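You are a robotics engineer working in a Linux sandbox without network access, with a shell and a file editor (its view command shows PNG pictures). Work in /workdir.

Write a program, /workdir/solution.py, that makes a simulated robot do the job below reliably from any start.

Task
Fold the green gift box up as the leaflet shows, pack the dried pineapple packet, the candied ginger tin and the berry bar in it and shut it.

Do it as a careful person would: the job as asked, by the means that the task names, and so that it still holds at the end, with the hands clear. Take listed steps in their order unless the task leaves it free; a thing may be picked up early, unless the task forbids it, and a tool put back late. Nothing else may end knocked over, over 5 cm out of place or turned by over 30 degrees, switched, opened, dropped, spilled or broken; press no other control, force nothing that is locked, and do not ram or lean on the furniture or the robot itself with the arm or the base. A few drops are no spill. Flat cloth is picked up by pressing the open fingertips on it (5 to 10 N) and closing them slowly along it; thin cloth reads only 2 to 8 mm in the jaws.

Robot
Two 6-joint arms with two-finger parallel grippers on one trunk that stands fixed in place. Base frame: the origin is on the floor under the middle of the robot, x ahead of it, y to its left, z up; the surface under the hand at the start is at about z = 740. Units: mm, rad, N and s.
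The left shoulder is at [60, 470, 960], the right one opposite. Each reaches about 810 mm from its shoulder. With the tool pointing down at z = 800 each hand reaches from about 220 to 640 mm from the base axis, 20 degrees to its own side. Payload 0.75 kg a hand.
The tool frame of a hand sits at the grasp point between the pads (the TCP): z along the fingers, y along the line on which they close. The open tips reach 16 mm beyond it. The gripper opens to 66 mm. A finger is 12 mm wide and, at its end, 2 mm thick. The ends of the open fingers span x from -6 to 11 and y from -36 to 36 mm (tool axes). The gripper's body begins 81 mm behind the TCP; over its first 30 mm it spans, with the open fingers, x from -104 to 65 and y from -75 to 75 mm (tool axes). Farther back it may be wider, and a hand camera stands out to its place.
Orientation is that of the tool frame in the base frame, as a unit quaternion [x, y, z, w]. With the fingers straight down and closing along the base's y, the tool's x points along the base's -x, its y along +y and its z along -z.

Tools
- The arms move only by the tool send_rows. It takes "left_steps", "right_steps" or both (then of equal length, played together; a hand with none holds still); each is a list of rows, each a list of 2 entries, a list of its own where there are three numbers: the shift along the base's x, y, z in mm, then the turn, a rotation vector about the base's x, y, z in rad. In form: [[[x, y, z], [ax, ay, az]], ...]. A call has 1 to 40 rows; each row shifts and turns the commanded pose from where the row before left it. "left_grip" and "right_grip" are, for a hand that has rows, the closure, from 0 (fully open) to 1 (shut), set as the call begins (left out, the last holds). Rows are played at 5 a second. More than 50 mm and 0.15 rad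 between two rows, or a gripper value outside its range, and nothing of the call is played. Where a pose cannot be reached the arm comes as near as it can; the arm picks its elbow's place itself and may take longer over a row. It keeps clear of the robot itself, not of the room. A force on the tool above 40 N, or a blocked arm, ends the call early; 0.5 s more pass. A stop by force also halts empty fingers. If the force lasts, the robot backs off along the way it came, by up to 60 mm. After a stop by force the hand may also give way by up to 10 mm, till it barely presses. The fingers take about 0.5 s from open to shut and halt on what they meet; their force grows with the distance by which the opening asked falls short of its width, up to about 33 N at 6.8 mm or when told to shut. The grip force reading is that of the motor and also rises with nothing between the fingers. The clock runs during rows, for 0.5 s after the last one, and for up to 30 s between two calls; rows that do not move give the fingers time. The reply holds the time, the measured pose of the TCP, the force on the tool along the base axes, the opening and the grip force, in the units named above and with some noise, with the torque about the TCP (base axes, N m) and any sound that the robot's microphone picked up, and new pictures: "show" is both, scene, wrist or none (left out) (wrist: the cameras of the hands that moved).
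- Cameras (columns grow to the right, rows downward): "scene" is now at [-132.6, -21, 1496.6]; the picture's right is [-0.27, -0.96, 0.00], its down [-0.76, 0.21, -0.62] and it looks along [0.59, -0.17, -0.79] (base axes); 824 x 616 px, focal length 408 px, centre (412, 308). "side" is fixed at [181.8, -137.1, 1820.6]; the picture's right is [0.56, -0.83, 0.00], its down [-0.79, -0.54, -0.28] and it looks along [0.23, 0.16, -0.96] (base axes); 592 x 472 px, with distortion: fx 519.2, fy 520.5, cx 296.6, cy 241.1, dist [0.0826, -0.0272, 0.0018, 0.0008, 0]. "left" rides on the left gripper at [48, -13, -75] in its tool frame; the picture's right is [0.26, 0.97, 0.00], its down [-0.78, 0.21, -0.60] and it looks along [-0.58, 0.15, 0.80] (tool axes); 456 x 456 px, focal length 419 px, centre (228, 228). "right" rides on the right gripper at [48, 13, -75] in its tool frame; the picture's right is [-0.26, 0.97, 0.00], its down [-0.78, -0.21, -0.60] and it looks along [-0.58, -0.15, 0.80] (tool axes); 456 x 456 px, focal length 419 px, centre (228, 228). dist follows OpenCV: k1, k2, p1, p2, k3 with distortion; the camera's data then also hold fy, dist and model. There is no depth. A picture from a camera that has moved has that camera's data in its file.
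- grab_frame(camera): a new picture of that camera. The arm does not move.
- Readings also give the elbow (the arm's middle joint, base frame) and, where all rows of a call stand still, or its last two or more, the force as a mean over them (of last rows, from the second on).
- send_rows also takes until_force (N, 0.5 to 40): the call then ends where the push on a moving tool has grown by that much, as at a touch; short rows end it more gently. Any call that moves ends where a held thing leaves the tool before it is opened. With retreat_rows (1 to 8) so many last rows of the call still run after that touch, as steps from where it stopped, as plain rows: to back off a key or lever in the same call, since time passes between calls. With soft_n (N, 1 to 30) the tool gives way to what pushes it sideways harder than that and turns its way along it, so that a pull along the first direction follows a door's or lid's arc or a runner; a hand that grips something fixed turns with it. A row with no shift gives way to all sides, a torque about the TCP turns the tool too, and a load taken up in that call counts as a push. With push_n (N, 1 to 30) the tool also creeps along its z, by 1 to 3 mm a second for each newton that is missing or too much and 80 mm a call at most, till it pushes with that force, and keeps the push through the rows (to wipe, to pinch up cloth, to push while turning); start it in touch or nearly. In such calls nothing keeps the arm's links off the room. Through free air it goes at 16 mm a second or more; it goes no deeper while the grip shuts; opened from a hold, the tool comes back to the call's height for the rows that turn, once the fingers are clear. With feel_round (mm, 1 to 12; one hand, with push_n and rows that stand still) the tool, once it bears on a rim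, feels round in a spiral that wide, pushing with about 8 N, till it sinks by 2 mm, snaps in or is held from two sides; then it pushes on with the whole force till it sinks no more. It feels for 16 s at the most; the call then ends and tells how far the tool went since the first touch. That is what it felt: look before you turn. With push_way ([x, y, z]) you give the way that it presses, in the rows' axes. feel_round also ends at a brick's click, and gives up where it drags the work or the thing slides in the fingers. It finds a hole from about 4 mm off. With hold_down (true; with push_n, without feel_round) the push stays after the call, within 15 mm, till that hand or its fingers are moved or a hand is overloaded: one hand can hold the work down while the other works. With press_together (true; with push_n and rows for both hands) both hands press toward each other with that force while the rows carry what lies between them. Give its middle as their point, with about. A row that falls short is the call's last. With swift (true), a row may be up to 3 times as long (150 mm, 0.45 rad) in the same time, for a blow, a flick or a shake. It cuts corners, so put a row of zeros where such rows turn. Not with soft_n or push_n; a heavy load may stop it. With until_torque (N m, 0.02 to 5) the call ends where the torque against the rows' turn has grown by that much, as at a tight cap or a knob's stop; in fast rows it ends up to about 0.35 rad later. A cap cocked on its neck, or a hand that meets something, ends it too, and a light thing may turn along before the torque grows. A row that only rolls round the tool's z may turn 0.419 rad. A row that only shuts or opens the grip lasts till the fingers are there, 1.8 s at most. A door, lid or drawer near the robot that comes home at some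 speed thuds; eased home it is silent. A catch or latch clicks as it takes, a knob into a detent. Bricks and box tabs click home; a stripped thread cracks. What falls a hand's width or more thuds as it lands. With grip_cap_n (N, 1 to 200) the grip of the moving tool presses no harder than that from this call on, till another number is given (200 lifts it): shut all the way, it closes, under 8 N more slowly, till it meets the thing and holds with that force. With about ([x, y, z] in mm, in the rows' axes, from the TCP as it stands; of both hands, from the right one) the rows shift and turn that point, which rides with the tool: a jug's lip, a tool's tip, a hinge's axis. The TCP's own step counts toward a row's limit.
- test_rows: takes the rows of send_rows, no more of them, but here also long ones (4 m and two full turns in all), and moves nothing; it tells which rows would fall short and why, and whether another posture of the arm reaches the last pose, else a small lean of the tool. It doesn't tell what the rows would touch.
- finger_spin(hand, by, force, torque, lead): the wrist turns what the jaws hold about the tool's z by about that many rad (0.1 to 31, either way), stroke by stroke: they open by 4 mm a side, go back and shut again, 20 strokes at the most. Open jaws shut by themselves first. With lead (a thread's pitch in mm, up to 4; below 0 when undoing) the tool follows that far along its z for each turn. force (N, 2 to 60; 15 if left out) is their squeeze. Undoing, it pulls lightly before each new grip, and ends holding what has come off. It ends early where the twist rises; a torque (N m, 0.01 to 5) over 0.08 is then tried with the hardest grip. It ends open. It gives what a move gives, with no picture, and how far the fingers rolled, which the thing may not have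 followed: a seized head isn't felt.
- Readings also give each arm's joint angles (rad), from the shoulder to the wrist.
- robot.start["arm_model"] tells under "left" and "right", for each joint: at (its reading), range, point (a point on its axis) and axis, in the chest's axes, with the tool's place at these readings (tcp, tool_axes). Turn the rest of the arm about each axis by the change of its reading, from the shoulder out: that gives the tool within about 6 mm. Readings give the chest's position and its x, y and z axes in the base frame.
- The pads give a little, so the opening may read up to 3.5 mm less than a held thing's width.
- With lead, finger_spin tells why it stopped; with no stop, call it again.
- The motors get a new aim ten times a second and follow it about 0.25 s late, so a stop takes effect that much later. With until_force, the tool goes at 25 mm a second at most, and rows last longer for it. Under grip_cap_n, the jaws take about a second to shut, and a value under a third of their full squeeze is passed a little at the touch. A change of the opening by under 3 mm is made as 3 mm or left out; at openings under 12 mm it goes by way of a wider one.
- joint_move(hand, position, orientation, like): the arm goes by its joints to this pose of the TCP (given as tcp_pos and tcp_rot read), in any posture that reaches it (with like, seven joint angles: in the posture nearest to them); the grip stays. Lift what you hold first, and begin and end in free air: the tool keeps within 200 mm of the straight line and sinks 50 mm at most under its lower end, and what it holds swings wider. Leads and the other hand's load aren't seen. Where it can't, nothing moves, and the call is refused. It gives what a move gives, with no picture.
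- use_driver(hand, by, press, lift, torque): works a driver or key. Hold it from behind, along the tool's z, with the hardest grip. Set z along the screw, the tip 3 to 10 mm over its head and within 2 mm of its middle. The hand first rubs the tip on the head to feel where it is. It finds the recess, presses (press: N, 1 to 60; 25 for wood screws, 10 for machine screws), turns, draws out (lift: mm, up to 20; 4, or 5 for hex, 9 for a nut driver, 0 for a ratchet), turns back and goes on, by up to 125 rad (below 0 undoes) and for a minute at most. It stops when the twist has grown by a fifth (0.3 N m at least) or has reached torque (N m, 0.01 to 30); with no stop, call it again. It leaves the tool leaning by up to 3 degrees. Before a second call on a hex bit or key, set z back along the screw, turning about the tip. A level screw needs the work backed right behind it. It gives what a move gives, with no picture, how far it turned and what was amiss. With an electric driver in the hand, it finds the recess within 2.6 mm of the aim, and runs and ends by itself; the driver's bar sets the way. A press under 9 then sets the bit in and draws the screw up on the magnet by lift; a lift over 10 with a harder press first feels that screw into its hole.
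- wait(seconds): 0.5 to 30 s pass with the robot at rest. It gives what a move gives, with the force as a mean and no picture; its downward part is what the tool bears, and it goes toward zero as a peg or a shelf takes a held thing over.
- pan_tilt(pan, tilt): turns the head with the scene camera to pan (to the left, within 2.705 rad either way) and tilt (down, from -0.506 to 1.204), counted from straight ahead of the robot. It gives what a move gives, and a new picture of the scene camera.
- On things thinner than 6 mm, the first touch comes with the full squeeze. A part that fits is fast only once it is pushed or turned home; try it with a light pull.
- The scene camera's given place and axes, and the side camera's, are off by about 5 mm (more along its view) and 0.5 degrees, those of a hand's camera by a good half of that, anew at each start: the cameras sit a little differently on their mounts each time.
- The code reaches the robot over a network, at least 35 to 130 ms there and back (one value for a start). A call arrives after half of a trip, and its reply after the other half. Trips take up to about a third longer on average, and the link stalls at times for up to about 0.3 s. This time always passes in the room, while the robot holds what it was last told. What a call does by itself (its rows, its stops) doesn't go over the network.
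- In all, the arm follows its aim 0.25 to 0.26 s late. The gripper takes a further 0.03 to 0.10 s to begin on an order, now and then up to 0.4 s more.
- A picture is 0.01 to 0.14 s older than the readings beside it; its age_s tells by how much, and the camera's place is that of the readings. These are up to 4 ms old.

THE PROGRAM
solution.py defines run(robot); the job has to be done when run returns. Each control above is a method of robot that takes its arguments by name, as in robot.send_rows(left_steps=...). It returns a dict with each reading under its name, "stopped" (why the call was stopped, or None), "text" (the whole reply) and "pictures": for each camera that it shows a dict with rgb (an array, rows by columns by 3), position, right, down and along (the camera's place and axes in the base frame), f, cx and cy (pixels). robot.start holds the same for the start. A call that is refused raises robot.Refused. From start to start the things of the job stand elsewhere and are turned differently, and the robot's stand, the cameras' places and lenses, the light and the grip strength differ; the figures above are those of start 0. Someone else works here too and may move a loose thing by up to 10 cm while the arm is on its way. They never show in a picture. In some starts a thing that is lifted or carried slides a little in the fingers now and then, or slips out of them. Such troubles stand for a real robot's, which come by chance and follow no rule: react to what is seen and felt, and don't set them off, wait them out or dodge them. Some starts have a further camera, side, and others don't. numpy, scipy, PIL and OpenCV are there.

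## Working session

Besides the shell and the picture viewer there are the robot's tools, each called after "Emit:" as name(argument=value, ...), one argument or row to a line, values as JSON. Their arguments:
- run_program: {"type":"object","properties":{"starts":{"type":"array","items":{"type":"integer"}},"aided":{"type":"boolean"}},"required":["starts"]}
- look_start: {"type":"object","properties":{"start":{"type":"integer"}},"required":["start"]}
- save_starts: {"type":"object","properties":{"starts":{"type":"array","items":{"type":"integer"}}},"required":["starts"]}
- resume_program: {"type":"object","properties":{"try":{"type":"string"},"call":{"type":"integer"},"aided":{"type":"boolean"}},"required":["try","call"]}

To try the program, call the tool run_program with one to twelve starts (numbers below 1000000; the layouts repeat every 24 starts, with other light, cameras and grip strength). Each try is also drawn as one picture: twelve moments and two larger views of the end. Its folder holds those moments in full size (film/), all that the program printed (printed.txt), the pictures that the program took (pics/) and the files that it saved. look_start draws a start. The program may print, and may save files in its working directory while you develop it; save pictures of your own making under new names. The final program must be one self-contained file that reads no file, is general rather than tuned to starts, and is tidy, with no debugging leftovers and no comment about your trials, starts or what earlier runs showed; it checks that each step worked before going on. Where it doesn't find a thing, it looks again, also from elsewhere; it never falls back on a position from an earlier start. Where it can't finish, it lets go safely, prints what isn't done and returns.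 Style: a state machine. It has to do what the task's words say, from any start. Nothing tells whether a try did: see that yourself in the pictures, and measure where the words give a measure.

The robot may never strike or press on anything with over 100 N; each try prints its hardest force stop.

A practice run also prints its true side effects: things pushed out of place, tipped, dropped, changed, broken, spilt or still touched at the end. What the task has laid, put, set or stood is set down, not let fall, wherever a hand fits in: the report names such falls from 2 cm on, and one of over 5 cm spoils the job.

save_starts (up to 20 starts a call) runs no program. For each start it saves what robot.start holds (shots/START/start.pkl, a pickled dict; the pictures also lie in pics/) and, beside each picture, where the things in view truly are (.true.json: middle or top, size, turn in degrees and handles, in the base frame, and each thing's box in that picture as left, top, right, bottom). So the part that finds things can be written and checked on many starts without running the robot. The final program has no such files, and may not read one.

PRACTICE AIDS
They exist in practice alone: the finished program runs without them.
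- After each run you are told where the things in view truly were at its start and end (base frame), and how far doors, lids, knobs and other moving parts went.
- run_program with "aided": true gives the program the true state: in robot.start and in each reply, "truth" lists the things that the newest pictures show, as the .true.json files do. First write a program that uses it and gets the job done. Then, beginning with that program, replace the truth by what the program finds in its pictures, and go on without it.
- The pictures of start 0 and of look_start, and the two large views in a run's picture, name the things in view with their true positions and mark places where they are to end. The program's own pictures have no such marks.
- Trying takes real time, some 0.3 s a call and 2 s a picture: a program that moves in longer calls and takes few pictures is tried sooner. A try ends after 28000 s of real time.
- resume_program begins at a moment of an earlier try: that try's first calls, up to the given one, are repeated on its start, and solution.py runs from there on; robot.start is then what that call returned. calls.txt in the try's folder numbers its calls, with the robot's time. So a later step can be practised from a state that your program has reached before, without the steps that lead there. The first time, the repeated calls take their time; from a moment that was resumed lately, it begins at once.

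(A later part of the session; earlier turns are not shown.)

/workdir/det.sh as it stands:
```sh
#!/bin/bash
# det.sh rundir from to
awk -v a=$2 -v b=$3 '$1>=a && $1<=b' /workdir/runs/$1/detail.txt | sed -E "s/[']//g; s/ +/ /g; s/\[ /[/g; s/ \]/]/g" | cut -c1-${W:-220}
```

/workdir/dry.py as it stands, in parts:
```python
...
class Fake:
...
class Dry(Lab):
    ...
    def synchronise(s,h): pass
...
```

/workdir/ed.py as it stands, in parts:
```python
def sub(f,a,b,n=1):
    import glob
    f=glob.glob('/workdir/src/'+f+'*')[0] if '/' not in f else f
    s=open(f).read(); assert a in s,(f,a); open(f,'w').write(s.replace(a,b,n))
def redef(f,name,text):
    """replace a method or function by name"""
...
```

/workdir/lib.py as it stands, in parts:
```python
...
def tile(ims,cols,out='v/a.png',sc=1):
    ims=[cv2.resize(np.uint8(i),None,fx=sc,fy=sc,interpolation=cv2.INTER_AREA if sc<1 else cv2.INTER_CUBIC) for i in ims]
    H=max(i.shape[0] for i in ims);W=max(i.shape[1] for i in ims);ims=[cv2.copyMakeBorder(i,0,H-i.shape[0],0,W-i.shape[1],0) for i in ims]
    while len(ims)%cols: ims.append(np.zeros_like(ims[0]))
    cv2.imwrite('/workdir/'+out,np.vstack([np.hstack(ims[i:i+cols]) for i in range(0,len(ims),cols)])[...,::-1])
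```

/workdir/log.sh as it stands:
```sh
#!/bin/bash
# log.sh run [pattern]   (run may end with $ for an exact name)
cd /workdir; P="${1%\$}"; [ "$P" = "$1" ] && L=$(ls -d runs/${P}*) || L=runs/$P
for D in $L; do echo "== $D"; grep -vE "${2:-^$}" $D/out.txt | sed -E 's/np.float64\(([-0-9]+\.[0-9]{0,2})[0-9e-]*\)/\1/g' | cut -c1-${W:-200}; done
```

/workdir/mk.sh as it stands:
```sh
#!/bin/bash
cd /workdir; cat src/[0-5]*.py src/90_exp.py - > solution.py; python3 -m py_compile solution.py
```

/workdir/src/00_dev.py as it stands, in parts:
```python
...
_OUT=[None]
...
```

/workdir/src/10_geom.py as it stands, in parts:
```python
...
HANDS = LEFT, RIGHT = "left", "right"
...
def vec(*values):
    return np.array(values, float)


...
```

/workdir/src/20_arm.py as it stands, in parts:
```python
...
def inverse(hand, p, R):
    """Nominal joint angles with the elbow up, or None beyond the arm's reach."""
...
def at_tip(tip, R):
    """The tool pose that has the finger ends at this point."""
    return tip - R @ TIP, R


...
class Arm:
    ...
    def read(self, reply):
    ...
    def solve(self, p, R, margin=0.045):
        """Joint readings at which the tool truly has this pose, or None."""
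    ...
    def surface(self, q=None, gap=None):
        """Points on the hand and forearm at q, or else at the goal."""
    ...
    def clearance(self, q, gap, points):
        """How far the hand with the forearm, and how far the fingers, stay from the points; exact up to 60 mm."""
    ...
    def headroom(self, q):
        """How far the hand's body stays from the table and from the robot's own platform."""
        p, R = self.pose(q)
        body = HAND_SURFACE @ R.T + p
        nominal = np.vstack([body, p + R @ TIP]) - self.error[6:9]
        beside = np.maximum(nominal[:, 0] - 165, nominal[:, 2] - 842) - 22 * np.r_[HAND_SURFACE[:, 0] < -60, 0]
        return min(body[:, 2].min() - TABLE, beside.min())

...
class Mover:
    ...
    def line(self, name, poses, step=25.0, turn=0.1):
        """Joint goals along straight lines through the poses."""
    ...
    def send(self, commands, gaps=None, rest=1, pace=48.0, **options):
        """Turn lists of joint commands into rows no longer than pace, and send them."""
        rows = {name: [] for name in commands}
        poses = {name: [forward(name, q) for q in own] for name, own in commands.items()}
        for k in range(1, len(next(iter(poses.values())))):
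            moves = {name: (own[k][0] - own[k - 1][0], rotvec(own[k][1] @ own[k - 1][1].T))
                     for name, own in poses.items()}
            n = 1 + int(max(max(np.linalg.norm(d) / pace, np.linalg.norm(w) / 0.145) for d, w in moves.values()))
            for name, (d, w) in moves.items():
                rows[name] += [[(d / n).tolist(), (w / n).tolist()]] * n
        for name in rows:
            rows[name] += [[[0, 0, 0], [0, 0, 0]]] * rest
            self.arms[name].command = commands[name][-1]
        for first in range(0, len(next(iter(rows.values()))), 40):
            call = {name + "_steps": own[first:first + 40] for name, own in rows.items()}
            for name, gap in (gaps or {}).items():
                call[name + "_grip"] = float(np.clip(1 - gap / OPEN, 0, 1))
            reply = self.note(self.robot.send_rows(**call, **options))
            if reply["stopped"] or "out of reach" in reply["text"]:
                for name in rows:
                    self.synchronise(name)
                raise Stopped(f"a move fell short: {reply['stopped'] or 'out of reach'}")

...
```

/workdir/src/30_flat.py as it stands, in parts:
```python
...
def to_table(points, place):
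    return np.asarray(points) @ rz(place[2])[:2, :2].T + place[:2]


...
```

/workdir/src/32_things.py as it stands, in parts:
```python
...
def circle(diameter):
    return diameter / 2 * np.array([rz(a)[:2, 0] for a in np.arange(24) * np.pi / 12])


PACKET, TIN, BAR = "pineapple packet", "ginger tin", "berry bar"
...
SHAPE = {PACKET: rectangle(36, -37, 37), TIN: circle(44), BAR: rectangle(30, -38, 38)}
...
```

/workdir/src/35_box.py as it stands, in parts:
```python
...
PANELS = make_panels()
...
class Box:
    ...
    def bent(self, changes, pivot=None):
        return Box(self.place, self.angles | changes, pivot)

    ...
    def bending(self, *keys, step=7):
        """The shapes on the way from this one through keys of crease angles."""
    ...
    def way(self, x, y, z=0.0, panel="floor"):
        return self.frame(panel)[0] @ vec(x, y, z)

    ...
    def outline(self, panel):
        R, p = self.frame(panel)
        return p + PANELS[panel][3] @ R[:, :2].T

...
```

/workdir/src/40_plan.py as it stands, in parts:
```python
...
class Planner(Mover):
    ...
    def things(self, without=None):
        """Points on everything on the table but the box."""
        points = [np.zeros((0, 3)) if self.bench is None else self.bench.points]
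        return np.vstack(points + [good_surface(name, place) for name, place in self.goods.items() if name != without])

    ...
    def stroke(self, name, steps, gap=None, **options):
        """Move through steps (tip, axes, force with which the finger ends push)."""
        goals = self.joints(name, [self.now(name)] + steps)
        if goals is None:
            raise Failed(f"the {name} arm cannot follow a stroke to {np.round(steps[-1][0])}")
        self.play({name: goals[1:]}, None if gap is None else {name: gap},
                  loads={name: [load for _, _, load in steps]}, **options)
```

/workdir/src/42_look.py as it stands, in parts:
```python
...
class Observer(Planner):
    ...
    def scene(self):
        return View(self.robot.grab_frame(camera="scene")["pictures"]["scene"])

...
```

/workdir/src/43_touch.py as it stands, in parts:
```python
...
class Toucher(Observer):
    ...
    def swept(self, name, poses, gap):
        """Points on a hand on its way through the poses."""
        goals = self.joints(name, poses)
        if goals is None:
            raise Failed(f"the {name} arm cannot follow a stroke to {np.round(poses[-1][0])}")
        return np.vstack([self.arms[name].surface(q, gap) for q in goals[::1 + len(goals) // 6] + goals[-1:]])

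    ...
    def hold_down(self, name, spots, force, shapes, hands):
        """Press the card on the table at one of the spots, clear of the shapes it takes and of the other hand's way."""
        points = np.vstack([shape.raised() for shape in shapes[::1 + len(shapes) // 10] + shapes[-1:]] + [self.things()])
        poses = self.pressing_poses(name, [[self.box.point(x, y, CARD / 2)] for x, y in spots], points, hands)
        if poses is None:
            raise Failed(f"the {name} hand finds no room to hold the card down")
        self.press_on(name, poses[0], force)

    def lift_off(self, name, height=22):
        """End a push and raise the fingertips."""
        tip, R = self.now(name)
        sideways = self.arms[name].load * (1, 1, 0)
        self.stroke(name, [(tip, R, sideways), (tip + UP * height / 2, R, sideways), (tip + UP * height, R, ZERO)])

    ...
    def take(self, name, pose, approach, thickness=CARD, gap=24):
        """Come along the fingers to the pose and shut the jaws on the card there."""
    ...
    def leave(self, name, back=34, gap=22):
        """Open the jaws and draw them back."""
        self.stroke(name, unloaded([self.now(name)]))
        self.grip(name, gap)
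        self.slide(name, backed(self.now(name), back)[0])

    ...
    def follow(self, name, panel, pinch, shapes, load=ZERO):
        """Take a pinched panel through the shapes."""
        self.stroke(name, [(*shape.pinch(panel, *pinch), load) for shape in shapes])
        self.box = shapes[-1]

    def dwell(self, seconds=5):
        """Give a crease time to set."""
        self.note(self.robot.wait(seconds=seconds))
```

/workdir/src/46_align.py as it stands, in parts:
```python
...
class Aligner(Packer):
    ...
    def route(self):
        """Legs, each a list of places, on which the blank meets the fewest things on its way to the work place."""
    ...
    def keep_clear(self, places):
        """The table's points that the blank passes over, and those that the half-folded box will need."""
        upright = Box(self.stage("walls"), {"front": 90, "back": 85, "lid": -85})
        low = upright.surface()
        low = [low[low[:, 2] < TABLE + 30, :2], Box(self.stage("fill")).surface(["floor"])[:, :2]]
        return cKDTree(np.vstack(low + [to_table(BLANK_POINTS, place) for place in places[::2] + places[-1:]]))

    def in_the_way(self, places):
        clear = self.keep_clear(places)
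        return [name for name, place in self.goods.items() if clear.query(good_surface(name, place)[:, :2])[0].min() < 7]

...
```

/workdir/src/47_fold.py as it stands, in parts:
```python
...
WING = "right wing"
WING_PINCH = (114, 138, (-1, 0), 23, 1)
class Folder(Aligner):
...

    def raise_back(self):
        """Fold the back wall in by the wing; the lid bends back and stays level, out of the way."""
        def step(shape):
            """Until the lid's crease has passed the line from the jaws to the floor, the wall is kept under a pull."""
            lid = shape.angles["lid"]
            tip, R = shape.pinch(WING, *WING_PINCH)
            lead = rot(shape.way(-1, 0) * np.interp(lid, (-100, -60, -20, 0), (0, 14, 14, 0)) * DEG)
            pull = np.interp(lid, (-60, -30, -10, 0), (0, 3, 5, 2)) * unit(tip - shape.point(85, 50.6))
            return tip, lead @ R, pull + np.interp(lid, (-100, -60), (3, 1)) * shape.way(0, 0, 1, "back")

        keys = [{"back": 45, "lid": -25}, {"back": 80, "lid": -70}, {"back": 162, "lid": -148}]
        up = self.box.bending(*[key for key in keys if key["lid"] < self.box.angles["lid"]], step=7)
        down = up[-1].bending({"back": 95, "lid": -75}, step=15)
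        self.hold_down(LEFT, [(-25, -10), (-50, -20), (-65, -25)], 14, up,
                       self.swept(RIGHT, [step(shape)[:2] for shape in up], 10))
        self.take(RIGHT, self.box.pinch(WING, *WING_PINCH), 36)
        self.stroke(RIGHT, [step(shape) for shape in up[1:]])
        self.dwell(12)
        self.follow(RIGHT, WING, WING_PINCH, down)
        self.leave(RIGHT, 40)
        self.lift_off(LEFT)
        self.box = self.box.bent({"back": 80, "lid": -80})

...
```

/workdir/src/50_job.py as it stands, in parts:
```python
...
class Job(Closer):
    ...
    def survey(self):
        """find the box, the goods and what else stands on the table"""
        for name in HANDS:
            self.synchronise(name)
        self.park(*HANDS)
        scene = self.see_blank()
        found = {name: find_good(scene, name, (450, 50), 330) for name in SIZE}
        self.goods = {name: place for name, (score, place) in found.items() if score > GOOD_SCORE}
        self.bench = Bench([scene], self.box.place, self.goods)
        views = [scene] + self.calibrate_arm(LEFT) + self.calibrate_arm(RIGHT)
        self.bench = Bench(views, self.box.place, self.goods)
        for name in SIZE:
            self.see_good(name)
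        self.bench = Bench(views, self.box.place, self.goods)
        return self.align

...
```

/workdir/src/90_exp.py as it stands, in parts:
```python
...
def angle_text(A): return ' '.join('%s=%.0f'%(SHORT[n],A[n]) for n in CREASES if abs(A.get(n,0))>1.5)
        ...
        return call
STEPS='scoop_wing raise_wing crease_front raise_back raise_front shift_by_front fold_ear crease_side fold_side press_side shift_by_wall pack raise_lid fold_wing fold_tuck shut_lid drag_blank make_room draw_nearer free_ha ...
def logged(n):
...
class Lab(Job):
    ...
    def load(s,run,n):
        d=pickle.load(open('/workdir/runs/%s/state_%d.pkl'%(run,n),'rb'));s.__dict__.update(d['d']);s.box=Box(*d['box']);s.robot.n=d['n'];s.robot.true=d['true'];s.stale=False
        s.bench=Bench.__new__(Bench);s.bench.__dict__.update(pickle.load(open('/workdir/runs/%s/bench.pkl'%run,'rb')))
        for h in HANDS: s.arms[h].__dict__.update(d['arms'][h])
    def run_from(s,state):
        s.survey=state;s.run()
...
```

```bash
cd /workdir; cat lib.py | head -60; cat dry.py; cat ed.py; cat drymap.py
```

```text
import glob,pickle,sys
exec(''.join(open(f).read() for f in sorted(glob.glob('/workdir/src/[0-5]*.py'))))
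def arms_of(d):
    st=pickle.load(open('/workdir/shots/12/start.pkl','rb'));A={h:Arm(h,st) for h in HANDS}
    for h in HANDS: A[h].__dict__.update(d['arms'][h])
    return A
def views_of(d):
    A=arms_of(d);return [View(x['pic'],A[x['cam']].camera(x['pic']) if x['cam'] in HANDS else None) for x in d['shots']]
def tile(ims,cols,out='v/a.png',sc=1):
    ims=[cv2.resize(np.uint8(i),None,fx=sc,fy=sc,interpolation=cv2.INTER_AREA if sc<1 else cv2.INTER_CUBIC) for i in ims]
    H=max(i.shape[0] for i in ims);W=max(i.shape[1] for i in ims);ims=[cv2.copyMakeBorder(i,0,H-i.shape[0],0,W-i.shape[1],0) for i in ims]
    while len(ims)%cols: ims.append(np.zeros_like(ims[0]))
    cv2.imwrite('/workdir/'+out,np.vstack([np.hstack(ims[i:i+cols]) for i in range(0,len(ims),cols)])[...,::-1])
# kinematic dry run over layouts: python3 dry.py [-v] k...
import sys,os,pickle,time
exec(open('/workdir/lib.py').read());exec(open('/workdir/src/90_exp.py').read());os.makedirs('/tmp/dry',exist_ok=True);os.chdir('/tmp/dry')
LAY=pickle.load(open('/workdir/layouts.pkl','rb'))
class Fake:
    start=pickle.load(open('/workdir/shots/12/start.pkl','rb'));Refused=KeyError
    def wait(s,**k): return s.start
class Dry(Lab):
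    max_fails=0
    def send(s,commands,gaps=None,*a,**k):
        for h in commands: s.arms[h].q=s.arms[h].goal;s.arms[h].command=commands[h][-1]
        for h,g in (gaps or {}).items(): s.arms[h].gap=g if g else (5.6 if 'hold_wall' in [f.name for f in traceback.extract_stack()] else 1)
        s.robot.n+=1
    def note(s,r): return r
    def synchronise(s,h): pass
    def see_blank(s): pass
    def see_good(s,n): return s.goods[n]
    def calibrate_arm(s,h): pass
    def check_held(s,n): pass
    def hand_view(s,*a): return None
    def confirm_box(s): pass
    def press_side(s,h): super().press_side(h);s.clicks+=1
    def look(s): s.park(*HANDS);return s.box.angles
    def fold_side(s,h): super().fold_side(h)
    def raise_front(s): super().raise_front();s.box=s.box.bent({'front':88})
find_good=lambda v,n,p,r:(1,p)
for k in [int(a) for a in sys.argv[1:] if a[0]!='-']:
    s=Dry(Fake());_OUT[0]=open('log%d.txt'%k,'w');t0=time.time()
    s.bench=Bench.__new__(Bench);s.bench.__dict__.update(LAY[k][0]);s.box=Box(LAY[k][1]);s.goods=dict(LAY[k][2])
    for h in HANDS: s.arms[h].q=s.arms[h].goal=s.parked(h)
    try: s.run_from(s.align)
    except KeyboardInterrupt: pass
    L=open('log%d.txt'%k).read().split('\n')
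    if '-v' in sys.argv: print('\n'.join(L))
    else: print(k,'calls',s.robot.n,'t',round(time.time()-t0),' '.join(l.split()[1][:4] for l in L if l.split()[1:2] and l.split()[1] in('drag_blank','make_room','draw_nearer')),'|',*[l for l in L if 'FAILED' in l],'NEAR',sum('NEAR' in l for l in L),flush=True)
    if '-m' in sys.argv: pickle.dump(dict(box=(s.box.place,s.box.angles),goods=s.goods,packed=s.packed,q={h:a.goal for h,a in s.arms.items()}),open('end%d.pkl'%k,'wb'))
def sub(f,a,b,n=1):
    import glob
    f=glob.glob('/workdir/src/'+f+'*')[0] if '/' not in f else f
    s=open(f).read(); assert a in s,(f,a); open(f,'w').write(s.replace(a,b,n))
def redef(f,name,text):
    """replace a method or function by name"""
    import glob,re
    f=glob.glob('/workdir/src/'+f+'*')[0];L=open(f).read().split('\n')
    i=next(k for k,l in enumerate(L) if re.match(r'\s*def %s\('%name,l));ind=len(L[i])-len(L[i].lstrip())
    j=next((k for k in range(i+1,len(L)) if L[k].strip() and len(L[k])-len(L[k].lstrip())<=ind),len(L))
    while not L[j-1].strip(): j-=1
    new=text.strip('\n').split('\n') if text.strip() else []
    if not new and j<len(L) and not L[j].strip(): j+=1
    open(f,'w').write('\n'.join(L[:i]+new+L[j:]))
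exec(open('/workdir/lib.py').read())
LAY=pickle.load(open('/workdir/layouts.pkl','rb'))
def mp(k):
    d=pickle.load(open('/tmp/dry/end%d.pkl'%k,'rb'));b=Bench.__new__(Bench);b.__dict__.update(LAY[k][0]);im=np.full((340,470,3),255,np.uint8)
    P=lambda p:np.int32(np.column_stack([(480-p[:,1])*.6,(740-p[:,0])*.6]))
    for (u,v),z in zip(P(b.points),b.points[:,2]): cv2.circle(im,(u,v),2,[int(max(0,220-(z-740)*1.5))]*3,-1)
    cv2.polylines(im,[P(to_table(OUTLINE,LAY[k][1]))],True,(200,200,255))
    B=Box(*d['box'])
    for n in PANELS: cv2.polylines(im,[P(B.outline(n))],True,(0,150,0))
    for n,c in ((PACKET,(220,180,0)),(TIN,(255,100,0)),(BAR,(200,0,100))):
        cv2.polylines(im,[P(to_table(SHAPE[n],LAY[k][2][n]))],True,c)
        if n in d['goods']: cv2.fillPoly(im,[P(to_table(SHAPE[n],d['goods'][n]))],c)
    cv2.circle(im,P(SHOULDER[LEFT][None])[0],int(585*.6),(0,0,255));cv2.line(im,P(vec(b.near_edge,500)[None])[0],P(vec(b.near_edge,-500)[None])[0],(0,0,0))
    cv2.putText(im,str(k),(5,20),0,.7,(255,0,0),2);return im
tile([mp(int(k)) for k in sys.argv[1:]],3)
```

```bash
cd /workdir; cat > off.py <<'E'
# offline Lab from a saved state
import sys,os,pickle,time
_a=sys.argv;sys.argv=['x'];exec(open('/workdir/dry.py').read().split('find_good=lambda')[0]);sys.argv=_a
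def offline(run,n):
    s=Dry(Fake());_OUT[0]=None;s.load(run,n);return s
def benchmap(s,extra=None):
    b=s.bench;im=np.full((400,760,3),255,np.uint8)
    P=lambda p:np.int32(np.column_stack([(560-p[:,1])*.62,(780-p[:,0])*.62]))
    for (u,v),z in zip(P(b.points),b.points[:,2]): cv2.circle(im,(u,v),2,[int(max(0,220-(z-740)*1.5))]*3,-1)
    for n in PANELS: cv2.polylines(im,[P(s.box.outline(n))],True,(0,150,0))
    for n,c in ((PACKET,(220,180,0)),(TIN,(255,100,0)),(BAR,(200,0,100))):
        if n in s.goods: cv2.fillPoly(im,[P(to_table(SHAPE[n],s.goods[n]))],c)
    if extra is not None:
        for u,v in P(extra): cv2.circle(im,(u,v),1,(0,0,255),-1)
    cv2.line(im,P(vec(b.near_edge,500)[None])[0],P(vec(b.near_edge,-500)[None])[0],(0,0,0));return im
E
cat > /tmp/t.py <<'E'
exec(open('/workdir/off.py').read())
ims=[]
for run,n in (('076_start2',143),('076_start9',203),('076_start12',152)):
    s=offline(run,n);arm=s.arms[RIGHT];th=s.things()
    for pinch in ((114,138,(-1,0),23,1),(114,150,(-1,0),23,1)):
      for flat in (0,15,30):
        keys=[{"back": 35, "lid": -4, WING: 50}, {"back": 75, "lid": -8, WING: flat}, {"back": 110, "lid": -50, WING: flat}, {"back": 135, "lid": -100, WING: 50}, {"back": 162, "lid": -148, WING: 75}]
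        up=s.box.bending(*keys,step=14);out=[]
        for sh in up:
            q=arm.solve(*at_tip(*sh.pinch(WING,*pinch)))
            out.append('--' if q is None else '%d/%d'%(arm.headroom(q),min(arm.clearance(q,2,th))))
        print(run,pinch[1],flat,' '.join(out))
    ims.append(benchmap(s))
s=offline('076_start22',int(sorted(glob.glob('/workdir/runs/076_start22/state_*'))[0].split('_')[-1][:-4]));ims.append(benchmap(s))
tile(ims,2)
E
python3 /tmp/t.py
```

```text
076_start2 138 0 37/3 50/26 60/60 69/60 52/59 35/54 22/23 14/-1 15/2 15/7 13/9 11/11 22/29 37/45 55/54 74/60 83/60 -- 98/60 104/60
076_start2 138 15 37/3 50/26 60/60 69/60 53/58 37/58 25/33 27/36 28/38 27/37 25/34 35/42 47/48 60/60 74/60 83/60 -- 98/60 104/60
076_start2 138 30 37/3 50/26 60/60 69/60 59/53 47/59 37/50 39/51 41/50 41/49 40/49 48/51 56/57 65/60 74/60 83/60 -- 98/60 104/60
076_start2 150 0 38/0 52/20 65/60 75/60 60/60 44/54 32/23 25/-4 26/0 25/4 24/8 21/11 31/39 46/51 63/54 81/60 89/60 -- 102/60 107/60
076_start2 150 15 38/0 52/20 65/60 75/60 61/60 46/60 36/37 38/39 38/42 38/45 36/41 44/49 55/48 68/60 81/60 89/60 -- 102/60 107/60
076_start2 150 30 38/0 52/20 65/60 75/60 68/57 57/60 48/57 50/56 51/56 52/56 50/53 57/51 65/57 73/60 81/60 89/60 -- 102/60 107/60
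076_start9 138 0 90/50 86/60 78/60 69/60 52/52 35/58 22/30 14/10 15/13 15/13 13/11 11/8 22/38 37/56 55/60 74/60 83/60 91/60 98/60 104/60
076_start9 138 15 90/50 86/60 78/60 69/60 53/56 37/58 25/36 27/40 28/42 27/41 25/39 35/52 47/60 60/60 74/60 83/60 91/60 98/60 104/60
076_start9 138 30 90/50 86/60 78/60 69/60 59/60 47/56 37/56 39/52 41/56 41/56 40/60 48/60 56/60 65/60 74/60 83/60 91/60 98/60 104/60
076_start9 150 0 90/39 88/60 82/60 75/60 60/52 44/60 32/30 25/7 26/11 25/13 24/15 21/17 31/41 46/56 63/60 81/60 89/60 96/60 102/60 107/60
076_start9 150 15 90/39 88/60 82/60 75/60 61/56 46/60 36/46 38/49 38/47 38/45 36/44 44/55 55/60 68/60 81/60 89/60 96/60 102/60 107/60
076_start9 150 30 90/39 88/60 82/60 75/60 68/60 57/56 48/56 50/52 51/56 52/56 50/60 57/60 65/60 73/60 81/60 89/60 96/60 102/60 107/60
076_start12 138 0 85/13 82/46 76/60 69/60 52/60 35/59 22/37 14/22 15/24 15/26 13/23 11/19 22/27 37/60 55/60 74/60 83/60 -- 98/60 104/60
076_start12 138 15 85/13 82/46 76/60 69/60 53/60 37/60 25/32 27/33 28/34 27/35 25/35 35/60 47/60 60/60 74/60 83/60 -- 98/60 104/60
076_start12 138 30 85/13 82/46 76/60 69/60 59/60 47/60 37/60 39/60 41/60 41/60 40/60 48/60 56/60 65/60 74/60 83/60 -- 98/60 104/60
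076_start12 150 0 85/10 84/42 81/60 75/60 60/60 44/60 32/37 25/22 26/23 25/25 24/27 21/29 31/36 46/60 63/60 81/60 89/60 -- 102/60 107/60
076_start12 150 15 85/10 84/42 81/60 75/60 61/60 46/60 36/44 38/45 38/45 38/44 36/43 44/60 55/60 68/60 81/60 89/60 -- 102/60 107/60
076_start12 150 30 85/10 84/42 81/60 75/60 68/60 57/60 48/60 50/60 51/60 52/60 50/60 57/60 65/60 73/60 81/60 89/60 -- 102/60 107/60
```

View /workdir/v/a.png

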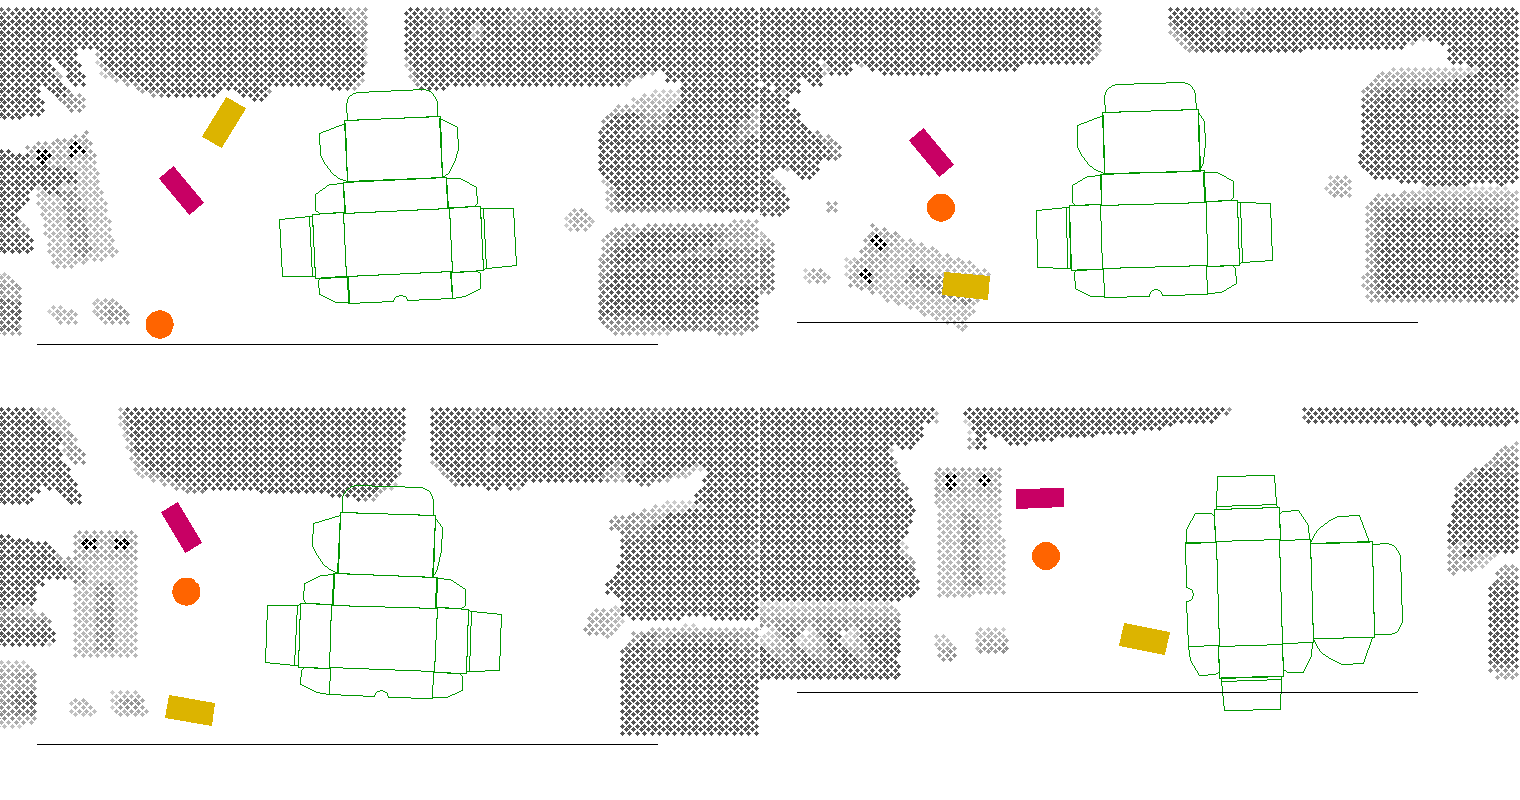

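```bash
cd /workdir; cat > /tmp/t.py <<'E'
exec(open('/workdir/off.py').read())
for run,n in (('076_start2',143),):
    s=offline(run,n);arm=s.arms[RIGHT];th=s.things()
    pinch=(114,138,(-1,0),23,1);flat=15
    keys=[{"back": 35, "lid": -4, WING: 50}, {"back": 75, "lid": -8, WING: flat}, {"back": 110, "lid": -50, WING: flat}, {"back": 135, "lid": -100, WING: 50}, {"back": 162, "lid": -148, WING: 75}]
    for sh in s.box.bending(*keys,step=14):
        print(angle_text(sh.angles),inverse(RIGHT,*at_tip(*sh.pinch(WING,*pinch))))
E
python3 /tmp/t.py
```

```text
F=29 rW=50 [ 0.34  0.89  1.34  0.9   0.9  -0.29]
F=29 B=12 rW=50 [ 0.36  0.78  1.52  1.04  0.72 -0.52]
F=29 B=23 Lid=-3 rW=50 [ 0.39  0.68  1.7   1.28  0.57 -0.85]
F=29 B=35 Lid=-4 rW=50 [ 0.42  0.6   1.85  1.68  0.48 -1.33]
F=29 B=48 Lid=-5 rW=38 [ 0.35  0.63  1.97  2.04  0.77 -1.9 ]
F=29 B=62 Lid=-7 rW=27 [ 0.29  0.71  1.99  2.06  1.07 -2.18]
F=29 B=75 Lid=-8 rW=15 [ 0.24  0.81  1.92  1.94  1.31 -2.37]
F=29 B=84 Lid=-18 rW=15 [ 0.24  0.79  1.95  1.94  1.3  -2.35]
F=29 B=92 Lid=-29 rW=15 [ 0.25  0.78  1.98  1.94  1.3  -2.33]
F=29 B=101 Lid=-40 rW=15 [ 0.25  0.77  2.    1.94  1.3  -2.32]
F=29 B=110 Lid=-50 rW=15 [ 0.25  0.77  2.02  1.94  1.3  -2.3 ]
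F=29 B=116 Lid=-62 rW=24 [ 0.3   0.68  2.13  2.07  1.15 -2.25]
F=29 B=122 Lid=-75 rW=32 [ 0.37  0.59  2.2   2.18  0.97 -2.17]
F=29 B=129 Lid=-88 rW=41 [ 0.44  0.5   2.22  2.26  0.75 -2.06]
F=29 B=135 Lid=-100 rW=50 [ 0.52  0.44  2.2   2.23  0.49 -1.89]
F=29 B=142 Lid=-112 rW=56 [ 0.56  0.42  2.14  2.03  0.32 -1.59]
F=29 B=148 Lid=-124 rW=62 [ 0.6   0.42  2.07  1.36  0.2  -0.84]
F=29 B=155 Lid=-136 rW=69 [0.64 0.45 1.97 0.51 0.27 0.07]
F=29 B=162 Lid=-148 rW=75 [0.66 0.5  1.86 0.18 0.44 0.44]
```

```bash
cd /workdir; cat > /tmp/e.py <<'E'
exec(open('/workdir/ed.py').read())
redef('47','raise_back','''
    def raise_back(self):
        """Fold the back wall in by the wing; the lid bends back and stays level, out of the way.

        The jaws can start the lid's crease only through a nearly flat wing, so they turn it flat on the way."""
        keys = [{"back": 35, "lid": -4, WING: 50}, {"back": 70, "lid": -8, WING: 15}, {"back": 100, "lid": -50},
                {"back": 122, "lid": -97, WING: 35}, {"back": 157, "lid": -146, WING: 50}]
        up = self.box.bending(*keys[2 * (self.box.angles["back"] > 55):])
        down = up[-1].bending({"back": 110, "lid": -103}, {"back": 92, "lid": -86, WING: 88}, step=9)
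        self.hold_down(LEFT, [(-25, -10), (-50, -20), (-65, -25)], 14, up,
                       self.swept(RIGHT, [shape.pinch(WING, *WING_PINCH) for shape in up], 10))
        self.take(RIGHT, self.box.pinch(WING, *WING_PINCH), 36)
        self.stroke(RIGHT, [(*shape.pinch(WING, *WING_PINCH), np.interp(shape.angles["back"], (0, 150), (1, 3))
                             * shape.way(0, 0, 1, "back")) for shape in up[1:]])
        self.dwell(12)
        self.follow(RIGHT, WING, WING_PINCH, down)
        self.leave(RIGHT, 40)
        self.lift_off(LEFT)
        self.box = self.box.bent({"back": 76, "lid": -84, WING: 65})
''')
sub('20','''                for name in rows:
                    self.synchronise(name)''','''                for name in HANDS:
                    self.synchronise(name)''')
E
python3 /tmp/e.py; cat > /tmp/t.py <<'E'
exec(open('/workdir/off.py').read())
for run,n in (('076_start2',143),):
    s=offline(run,n);arm=s.arms[RIGHT];th=s.things()
    keys = [{"back": 35, "lid": -4, WING: 50}, {"back": 70, "lid": -8, WING: 15}, {"back": 100, "lid": -50},
                {"back": 122, "lid": -97, WING: 35}, {"back": 157, "lid": -146, WING: 50},{"back": 110, "lid": -103}, {"back": 92, "lid": -86, WING: 88}]
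    for sh in s.box.bending(*keys,step=16):
        q=inverse(RIGHT,*at_tip(*sh.pinch(WING,*WING_PINCH)));print(angle_text(sh.angles),q,round(arm.headroom(q)),round(min(arm.clearance(q,2,th))),round(arm.clearance(q,2,sh.surface())[0]))
E
python3 /tmp/t.py; cat runs/076_start2/calls.txt | sed -n 140,146p | cut -c1-150
```

```text
F=29 rW=50 [ 0.34  0.89  1.34  0.9   0.9  -0.29] 37 0 67
F=29 B=12 rW=50 [ 0.36  0.78  1.52  1.04  0.72 -0.52] 50 22 66
F=29 B=23 Lid=-3 rW=50 [ 0.39  0.68  1.7   1.28  0.57 -0.85] 60 60 65
F=29 B=35 Lid=-4 rW=50 [ 0.42  0.6   1.85  1.68  0.48 -1.33] 69 61 65
F=29 B=47 Lid=-5 rW=38 [ 0.35  0.64  1.95  2.    0.76 -1.84] 54 61 53
F=29 B=58 Lid=-7 rW=27 [ 0.29  0.72  1.96  2.01  1.05 -2.09] 38 57 38
F=29 B=70 Lid=-8 rW=15 [ 0.24  0.81  1.89  1.91  1.28 -2.25] 27 29 31
F=29 B=80 Lid=-22 rW=15 [ 0.24  0.79  1.91  1.9   1.27 -2.18] 30 31 30
F=29 B=90 Lid=-36 rW=15 [ 0.24  0.78  1.93  1.88  1.26 -2.12] 31 34 30
F=29 B=100 Lid=-50 rW=15 [ 0.24  0.77  1.95  1.87  1.26 -2.05] 31 36 30
F=29 B=107 Lid=-66 rW=22 [ 0.27  0.7   2.01  1.9   1.12 -1.91] 39 56 40
F=29 B=115 Lid=-81 rW=28 [ 0.31  0.63  2.04  1.88  0.96 -1.72] 45 55 50
F=29 B=122 Lid=-97 rW=35 [ 0.34  0.58  2.03  1.77  0.81 -1.47] 53 53 55
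F=29 B=131 Lid=-109 rW=39 [ 0.37  0.56  2.03  1.71  0.74 -1.35] 55 56 57
F=29 B=140 Lid=-122 rW=42 [ 0.39  0.54  2.02  1.61  0.67 -1.2 ] 57 61 59
F=29 B=148 Lid=-134 rW=46 [ 0.42  0.54  2.    1.49  0.62 -1.02] 59 61 59
F=29 B=157 Lid=-146 rW=50 [ 0.44  0.55  1.96  1.33  0.59 -0.82] 59 61 60
F=29 B=141 Lid=-132 rW=50 [ 0.43  0.54  1.92  1.23  0.62 -0.7 ] 71 61 67
F=29 B=126 Lid=-117 rW=50 [ 0.42  0.55  1.86  1.14  0.66 -0.59] 81 61 67
F=29 B=110 Lid=-103 rW=50 [ 0.4   0.57  1.79  1.06  0.71 -0.5 ] 87 61 67
F=29 B=104 Lid=-97 rW=63 [ 0.49  0.55  1.69  0.63  0.68 -0.03] 116 61 67
F=29 B=98 Lid=-92 rW=75 [0.58 0.59 1.55 0.23 0.8  0.37] 141 61 67
F=29 B=92 Lid=-86 rW=88 [ 0.66  0.67  1.37 -0.04  1.    0.63] 157 61 68
140 428.4 s send_rows
141 428.4 s grab_frame
142 428.5 s grab_frame
143 428.6 s grab_frame
144 437.5 s send_rows
145 437.6 s grab_frame
146 439.8 s send_rows
```

```bash
cd /workdir; cat > /tmp/e.py <<'E'
exec(open('/workdir/ed.py').read())
sub('47','''        keys = [{"back": 35, "lid": -4, WING: 50}, {"back": 70, "lid": -8, WING: 15}, {"back": 100, "lid": -50},
                {"back": 122, "lid": -97, WING: 35}, {"back": 157, "lid": -146, WING: 50}]
        up = self.box.bending(*keys[2 * (self.box.angles["back"] > 55):])
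''','''        keys = (35, -4, 50), (70, -8, 15), (100, -50, 15), (122, -97, 35), (157, -146, 50)
        up = self.box.bending(*[{"back": back, "lid": lid, WING: wing} for back, lid, wing in keys
                                if back > self.box.angles["back"] and lid < self.box.angles["lid"]])
''')
E
python3 /tmp/e.py; ./mk.sh <<'E'
def exp(s):
    s.load('076_start2',143);s.until=lambda s:s.box.angles['front']>70 or s.robot.n>230;s.run_from(s.front_and_back)
E
```

```text
(no output)
```

Emit:
resume_program(
  try="076_start2",
  call=143,
  aided=true,
)

```text
start 2: the program ran to its end; ended at 537 s after 36 calls; force stops 0; side effects: none; picture: runs/077_start2/film.png
truly, at the start (base frame, mm): green gift box middle [346.0, -117.0, 741.0], turned -50.0 degrees; dried pineapple packet middle [583.0, 198.0, 753.0], turned 57.0 degrees; green gift box inside top [349.0, -114.0, 742.0], turned -50.0 degrees; candied ginger tin middle [258.0, 305.0, 753.0], turned -146.0 degrees; berry bar middle [475.0, 267.0, 750.0], turned -52.0 degrees; green gift box back wall middle [404.0, -68.0, 741.0], turned to -0.0 degrees (shut 90.0, open 0.0); green gift box front wall middle [288.0, -166.0, 741.0], turned to 0.0 degrees (shut 90.0, open 0.0); green gift box left outer wall middle [274.0, -32.0, 741.0], turned to -0.0 degrees (shut 90.0, open 0.0); green gift box left back ear middle [335.0, 11.0, 741.0], turned to 0.0 degrees (shut 90.0, open 0.0); green gift box left front ear middle [221.0, -84.0, 741.0], turned to -0.0 degrees (shut 90.0, open 0.0); green gift box left wall top middle [257.0, -11.0, 741.0], turned to -0.0 degrees (shut 90.0, open 0.0); green gift box right outer wall middle [417.0, -202.0, 741.0], turned to -0.0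 degrees (shut 90.0, open 0.0); green gift box right back ear middle [470.0, -150.0, 741.0], turned to 0.0 degrees (shut 90.0, open 0.0); green gift box right front ear middle [356.0, -246.0, 741.0], turned to -0.0 degrees (shut 90.0, open 0.0); green gift box lid middle [461.0, -20.0, 741.0], turned to -0.0 degrees (shut 90.0, open 0.0); green gift box left inner wall middle [239.0, 9.0, 741.0], turned to -0.0 degrees (shut 90.0, open 0.0)
truly, at the end (base frame, mm): green gift box middle [386.0, -78.0, 741.0], turned -87.0 degrees; dried pineapple packet middle [583.0, 198.0, 753.0], turned 57.0 degrees; green gift box inside top [390.0, -78.0, 742.0], turned -87.0 degrees; candied ginger tin middle [258.0, 305.0, 753.0], turned -146.0 degrees; berry bar middle [475.0, 267.0, 750.0], turned -52.0 degrees; green gift box right front ear middle [338.0, -186.0, 764.0], turned to -4.5 degrees (shut 90.0, open 0.0); chard marker middle [365.0, 425.0, 775.0], turned -90.0 degrees; filler cap middle [280.0, 390.0, 749.0], turned -90.0 degrees; green gift box right inner wall middle [395.0, -243.0, 741.0], turned to 0.0 degrees (shut 90.0, open 0.0); vent cap middle [420.0, -375.0, 750.0], turned -90.0 degrees; green gift box right wall top middle [393.0, -217.0, 741.0], turned to 0.6 degrees (shut 90.0, open 0.0); kale marker middle [415.0, 425.0, 775.0], turned -90.0 degrees; green gift box right outer wall middle [392.0, -189.0, 741.0], turned to 0.0 degrees (shut 90.0, open 0.0); lamp post middle [531.0, 398.0, 835.0], turned -90.0 degrees; green gift box right back ear middle [450.0, -181.0, 763.0], turned to -0.9 degrees (shut 90.0, open 0.0); basil marker middle [465.0, 425.0, 775.0], turned -90.0 degrees
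truly, parts that move: green gift box back wall turns from 90 (shut) to 0 (open) degrees: -0 at the start, -3.2 to 136.2 on the way, 70.7 at the end; green gift box front wall turns from 90 (shut) to 0 (open) degrees: 0 at the start, 0 to 148.9 on the way, 86.8 at the end; green gift box left outer wall turns from 90 (shut) to 0 (open) degrees: -0 at the start, -0.3 to 0.7 on the way, -0 at the end; green gift box left back ear turns from 90 (shut) to 0 (open) degrees: 0 at the start, -0.8 to 0.7 on the way, -0.8 at the end; green gift box left front ear turns from 90 (shut) to 0 (open) degrees: -0 at the start, -17.5 to 2.1 on the way, -4.5 at the end; green gift box left wall top turns from 90 (shut) to 0 (open) degrees: -0 at the start, -0.8 to 0.5 on the way, 0.5 at the end; green gift box right outer wall turns from 90 (shut) to 0 (open) degrees: -0 at the start, -0 to 0.5 on the way, 0 at the end; green gift box right back ear turns from 90 (shut) to 0 (open) degrees: 0 at the start, -0.9 to 0.1 on the way, -0.9 at the end
```

```bash
cd /workdir; ./log.sh 077; ./det.sh 077_start2 143 180; grep -n "truth\|now" runs/077_start2/printed.txt | head -3
```

```text
== runs/077_start2
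STEP raise_back call 143
   NEAR 149 right {'things': 3}
  take right 1.1
LOOK [383.76 -80.96] -88 F=29 B=72 Lid=-75 rW=45
STEP raise_front call 164
LOOK [388.76 -78.96] -86 F=87 B=71 Lid=-76 lFE=-4 rFE=-4 rW=45
ABORT KeyboardInterrupt() 
END calls 179 real 60 cpu 9
144 [press_on, reach, travel] l [-65. -25. 25.3] is [-64.3 -26.7 23.3] gap 0.0 F [-4. -2. 1.] ~386,-81,741/-88/0 F=29
146 [raise_back, hold_down, press_on] l [-65. -25. 3.3] is [-63.6 -26.2 2.1] gap 0.0 F [6. 5. 17.] ~386,-81,741/-88/0 F=29
147 [take, reach, travel] r [109. 137.7 39.6] is [108.8 137.7 39.9] gap 24.4 F [1. -3. 2.] ~385,-81,741/-88/0 F=29 rW=50
149 [raise_back, take, slide] r [85.8 137.9 12.1] is [85.5 137.6 12.1] gap 24.4 F [1. -4. 1.] ~385,-81,741/-88/0 F=29 rW=50
150 [raise_back, take, grip] r [85.8 137.9 12.1] is [85.2 137.8 12.1] gap 1.1 F [2. -5. 3.] ~385,-80,741/-88/0 F=29 rW=50
151 [run_from, front_and_back, raise_back] r [85.8 37.6 38.5] is [89.8 40.8 42.2] gap 3.3 F [7. -6. 14.] ~378,-82,741/-92/0 F=29 B=136 Lid=-140 rW=48
153 [front_and_back, raise_back, follow] r [77. 83.7 69.8] is [78.7 85. 67.9] gap 1.1 F [4. -4. -2.] ~381,-80,741/-89/0 F=29 B=84 Lid=-78 rW=88
154 [front_and_back, raise_back, leave] r [77. 83.7 69.8] is [78.5 85.2 68.] gap 1.1 F [4. -4. -1.] ~381,-80,741/-89/0 F=29 B=84 Lid=-78 rW=88
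155 [raise_back, leave, grip] r [77. 83.7 69.8] is [78.5 85.2 67.9] gap 22.1 F [-1. 2. 0.] ~381,-80,741/-89/0 F=29 B=83 Lid=-77 rW=71
156 [raise_back, leave, slide] r [78.4 79.5 109.5] is [78.1 81.4 109.7] gap 22.1 F [0. -0. -2.] ~381,-80,741/-89/0 F=29 B=72 Lid=-75 rW=45
157 [front_and_back, raise_back, lift_off] l [-65. -25. 25.3] is [-64.4 -26. 23.9] gap 0.0 F [0. -0. -2.] ~381,-80,741/-89/0 F=29 B=72 Lid=-75 rW=45
158 [front_and_back, look, travel] l [-348.3 -59.3 254.7] is [-347.3 -60.5 253.8] gap 0.0 F [2. 2. 0.] ~381,-80,741/-89/0 B=72 Lid=-75 rW=45
159 [front_and_back, look, travel] r [213.5 -83.6 257.9] is [213. -82.4 258.6] gap 22.1 F [-1. 2. 1.] ~381,-80,741/-89/0 rW=45
160 [front_and_back, look, travel] l [-348.3 -59.3 254.7] is [-347.9 -62. 253.4] gap 65.8 F [-0. 1. 1.] ~381,-80,741/-89/0 rW=45
161 [front_and_back, look, travel] r [213.5 -83.6 257.9] is [213.1 -82.9 257.9] gap 65.7 F [-1. 2. 1.] ~381,-80,741/-89/0 rW=45
165 [press_on, reach, travel] l [-110. 20. 24.2] is [-110.1 17.3 23.4] gap 0.0 F [-2. -3. 1.] ~381,-80,741/-89/0 F=29 B=72 Lid=-75
167 [<lambda>, hold_down, press_on] l [-110. 20. 2.2] is [-110.9 17.8 0.5] gap 0.0 F [3. 2. 12.] ~381,-80,741/-89/0 F=29 B=72 Lid=-75
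168 [sweep, reach, travel] r [45. -104.1 13.3] is [42.9 -102. 14.2] gap 0.0 F [-0. 0. 1.] ~381,-80,741/-89/0 F=25 B=72
169 [front_and_back, raise_front, sweep] r [45. -16.9 19.2] is [43.4 -16. 21.2] gap 0.0 F [5. -6. 8.] ~386,-78,741/-87/0 F=147 B=71 lFE=-9 rFE=-8
171 [front_and_back, raise_front, sweep] r [45. -78. 38.] is [42.5 -76. 39.6] gap 0.0 F [-2. 2. -2.] ~386,-78,741/-87/0 F=87 B=71 lFE=-4 rFE=-4
172 [raise_front, sweep, lift_off] l [-110. 20. 24.2] is [-109.7 18.7 23.1] gap 0.0 F [4. 2. -2.] ~386,-78,741/-87/0 F=87 B=71 lFE=-4 rFE=-4
173 [front_and_back, look, travel] l [-346.1 -60.4 254.7] is [-346. -61.6 253.7] gap 0.0 F [2. 2. 1.] ~386,-78,741/-87/0 F=87 B=71 Lid=-76 lFE=-4 rFE=-4
174 [front_and_back, look, travel] r [216. -74.9 257.9] is [216. -73.9 257.8] gap 0.0 F [-1. 3. 1.] ~386,-78,741/-87/0 rFE=-4
175 [front_and_back, look, travel] l [-346.1 -60.4 254.7] is [-346.8 -62.4 253.4] gap 66.0 F [0. 1. 1.] ~386,-78,741/-87/0 rFE=-4
176 [front_and_back, look, travel] r [216. -74.9 257.9] is [216.9 -75.3 257.3] gap 65.8 F [-2. 1. 0.] ~386,-78,741/-87/0 rFE=-4
```

```bash
cd /workdir; sed -i 's/{"back": 92, "lid": -86, WING: 88}/{"back": 92, "lid": -86, WING: 108}/; s/{"back": 76, "lid": -84, WING: 65}/{"back": 73, "lid": -78, WING: 58}/' src/47_fold.py; ./log.sh 076_start22 'calib' | head -20; ls runs/076_start22 runs/076_start9/pics | head -40; cat > /tmp/t.py <<'E'
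exec(open('/workdir/off.py').read())
f=sorted(glob.glob('/workdir/runs/076_start22/state_*'))[0]
s=offline('076_start22',int(f.split('_')[-1][:-4]))
legs=s.route();places=[p for l in legs for p in l];print([ (l[0],l[-1]) for l in legs],s.in_the_way(places),s.bench.near_edge,s.goods)
kc=s.keep_clear(places)
im=benchmap(s,kc.data[::7])
a=cv2.imread(sorted(glob.glob('/workdir/runs/076_start22/pics/*scene.png'))[-1])[150:450,150:650,::-1]
b=cv2.imread(sorted(glob.glob('/workdir/runs/076_start9/pics/*scene.png'))[1])[150:450,100:600,::-1]
tile([im,cv2.resize(a,None,fx=1.5,fy=1.5),cv2.resize(b,None,fx=1.5,fy=1.5)],2)
E
python3 /tmp/t.py
```

```text
== runs/076_start22
blank [ 468.92 -229.1 ] -178.4 gauge [  8.92 -10.1 ] -0.4
blank [ 468.79 -229.12] -178.4 gauge [  8.79 -10.12] -0.4
blank [ 468.73 -229.11] -178.4 gauge [  8.73 -10.11] -0.4
  good pineapple packet [394.2 -60.3] 168 true [392.73 -59.11 753.   -11.     0.  ]
  good ginger tin [528.4  98.7] 0 true [526.73  98.89 753.   -97.     0.  ]
  good berry bar [621.7 108.3] 2 true [ 620.73  108.89  750.   -179.      0.  ]
blank [ 468.74 -228.98] -178.4 gauge [ 8.74 -9.98] -0.4
STEP make_room call 31
  good pineapple packet [394.2 -59.5] 168 true [392.74 -58.98 753.   -11.     0.  ]
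FAILED there is no room to put the goods aside ['make_room']
STEP free_hands call 32
blank [ 468.64 -229.05] -178.4 gauge [  8.64 -10.05] -0.4
STEP make_room call 34
  good pineapple packet [394.2 -60.3] 168 true [392.64 -59.05 753.   -11.     0.  ]
FAILED there is no room to put the goods aside ['make_room']
STEP free_hands call 35
blank [ 468.71 -229.02] -178.4 gauge [  8.71 -10.02] -0.4
STEP make_room call 37
  good pineapple packet [394.2 -60.3] 168 true [392.71 -59.02 753.   -11.     0.  ]
runs/076_start22:
bench.pkl
calls.txt
detail.txt
film
film.png
out.txt
pics
printed.txt
shots.pkl
solution.py
state_29.pkl
state_32.pkl
state_35.pkl
state_38.pkl

runs/076_start9/pics:
000_left.json
000_left.png
000_right.json
000_right.png
000_scene.json
000_scene.png
000_side.json
000_side.png
006_scene.json
006_scene.png
007_left.json
007_left.png
009_left.json
009_left.png
010_left.json
010_left.png
012_left.json
012_left.png
013_left.json
013_left.png
015_left.json
015_left.png
016_left.json
[(array([ 468.73, -229.11,   -3.11]), array([ 428.61, -150.02,   -3.11])), (array([ 428.61, -150.02,   -3.11]), array([400.  , -92.4 ,  -1.57]))] ['pineapple packet'] 308.0 {'pineapple packet': array([394.2 , -60.3 ,   2.94]), 'ginger tin': array([528.4,  98.7,   0. ]), 'berry bar': array([621.7 , 108.3 ,   0.03])}
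```

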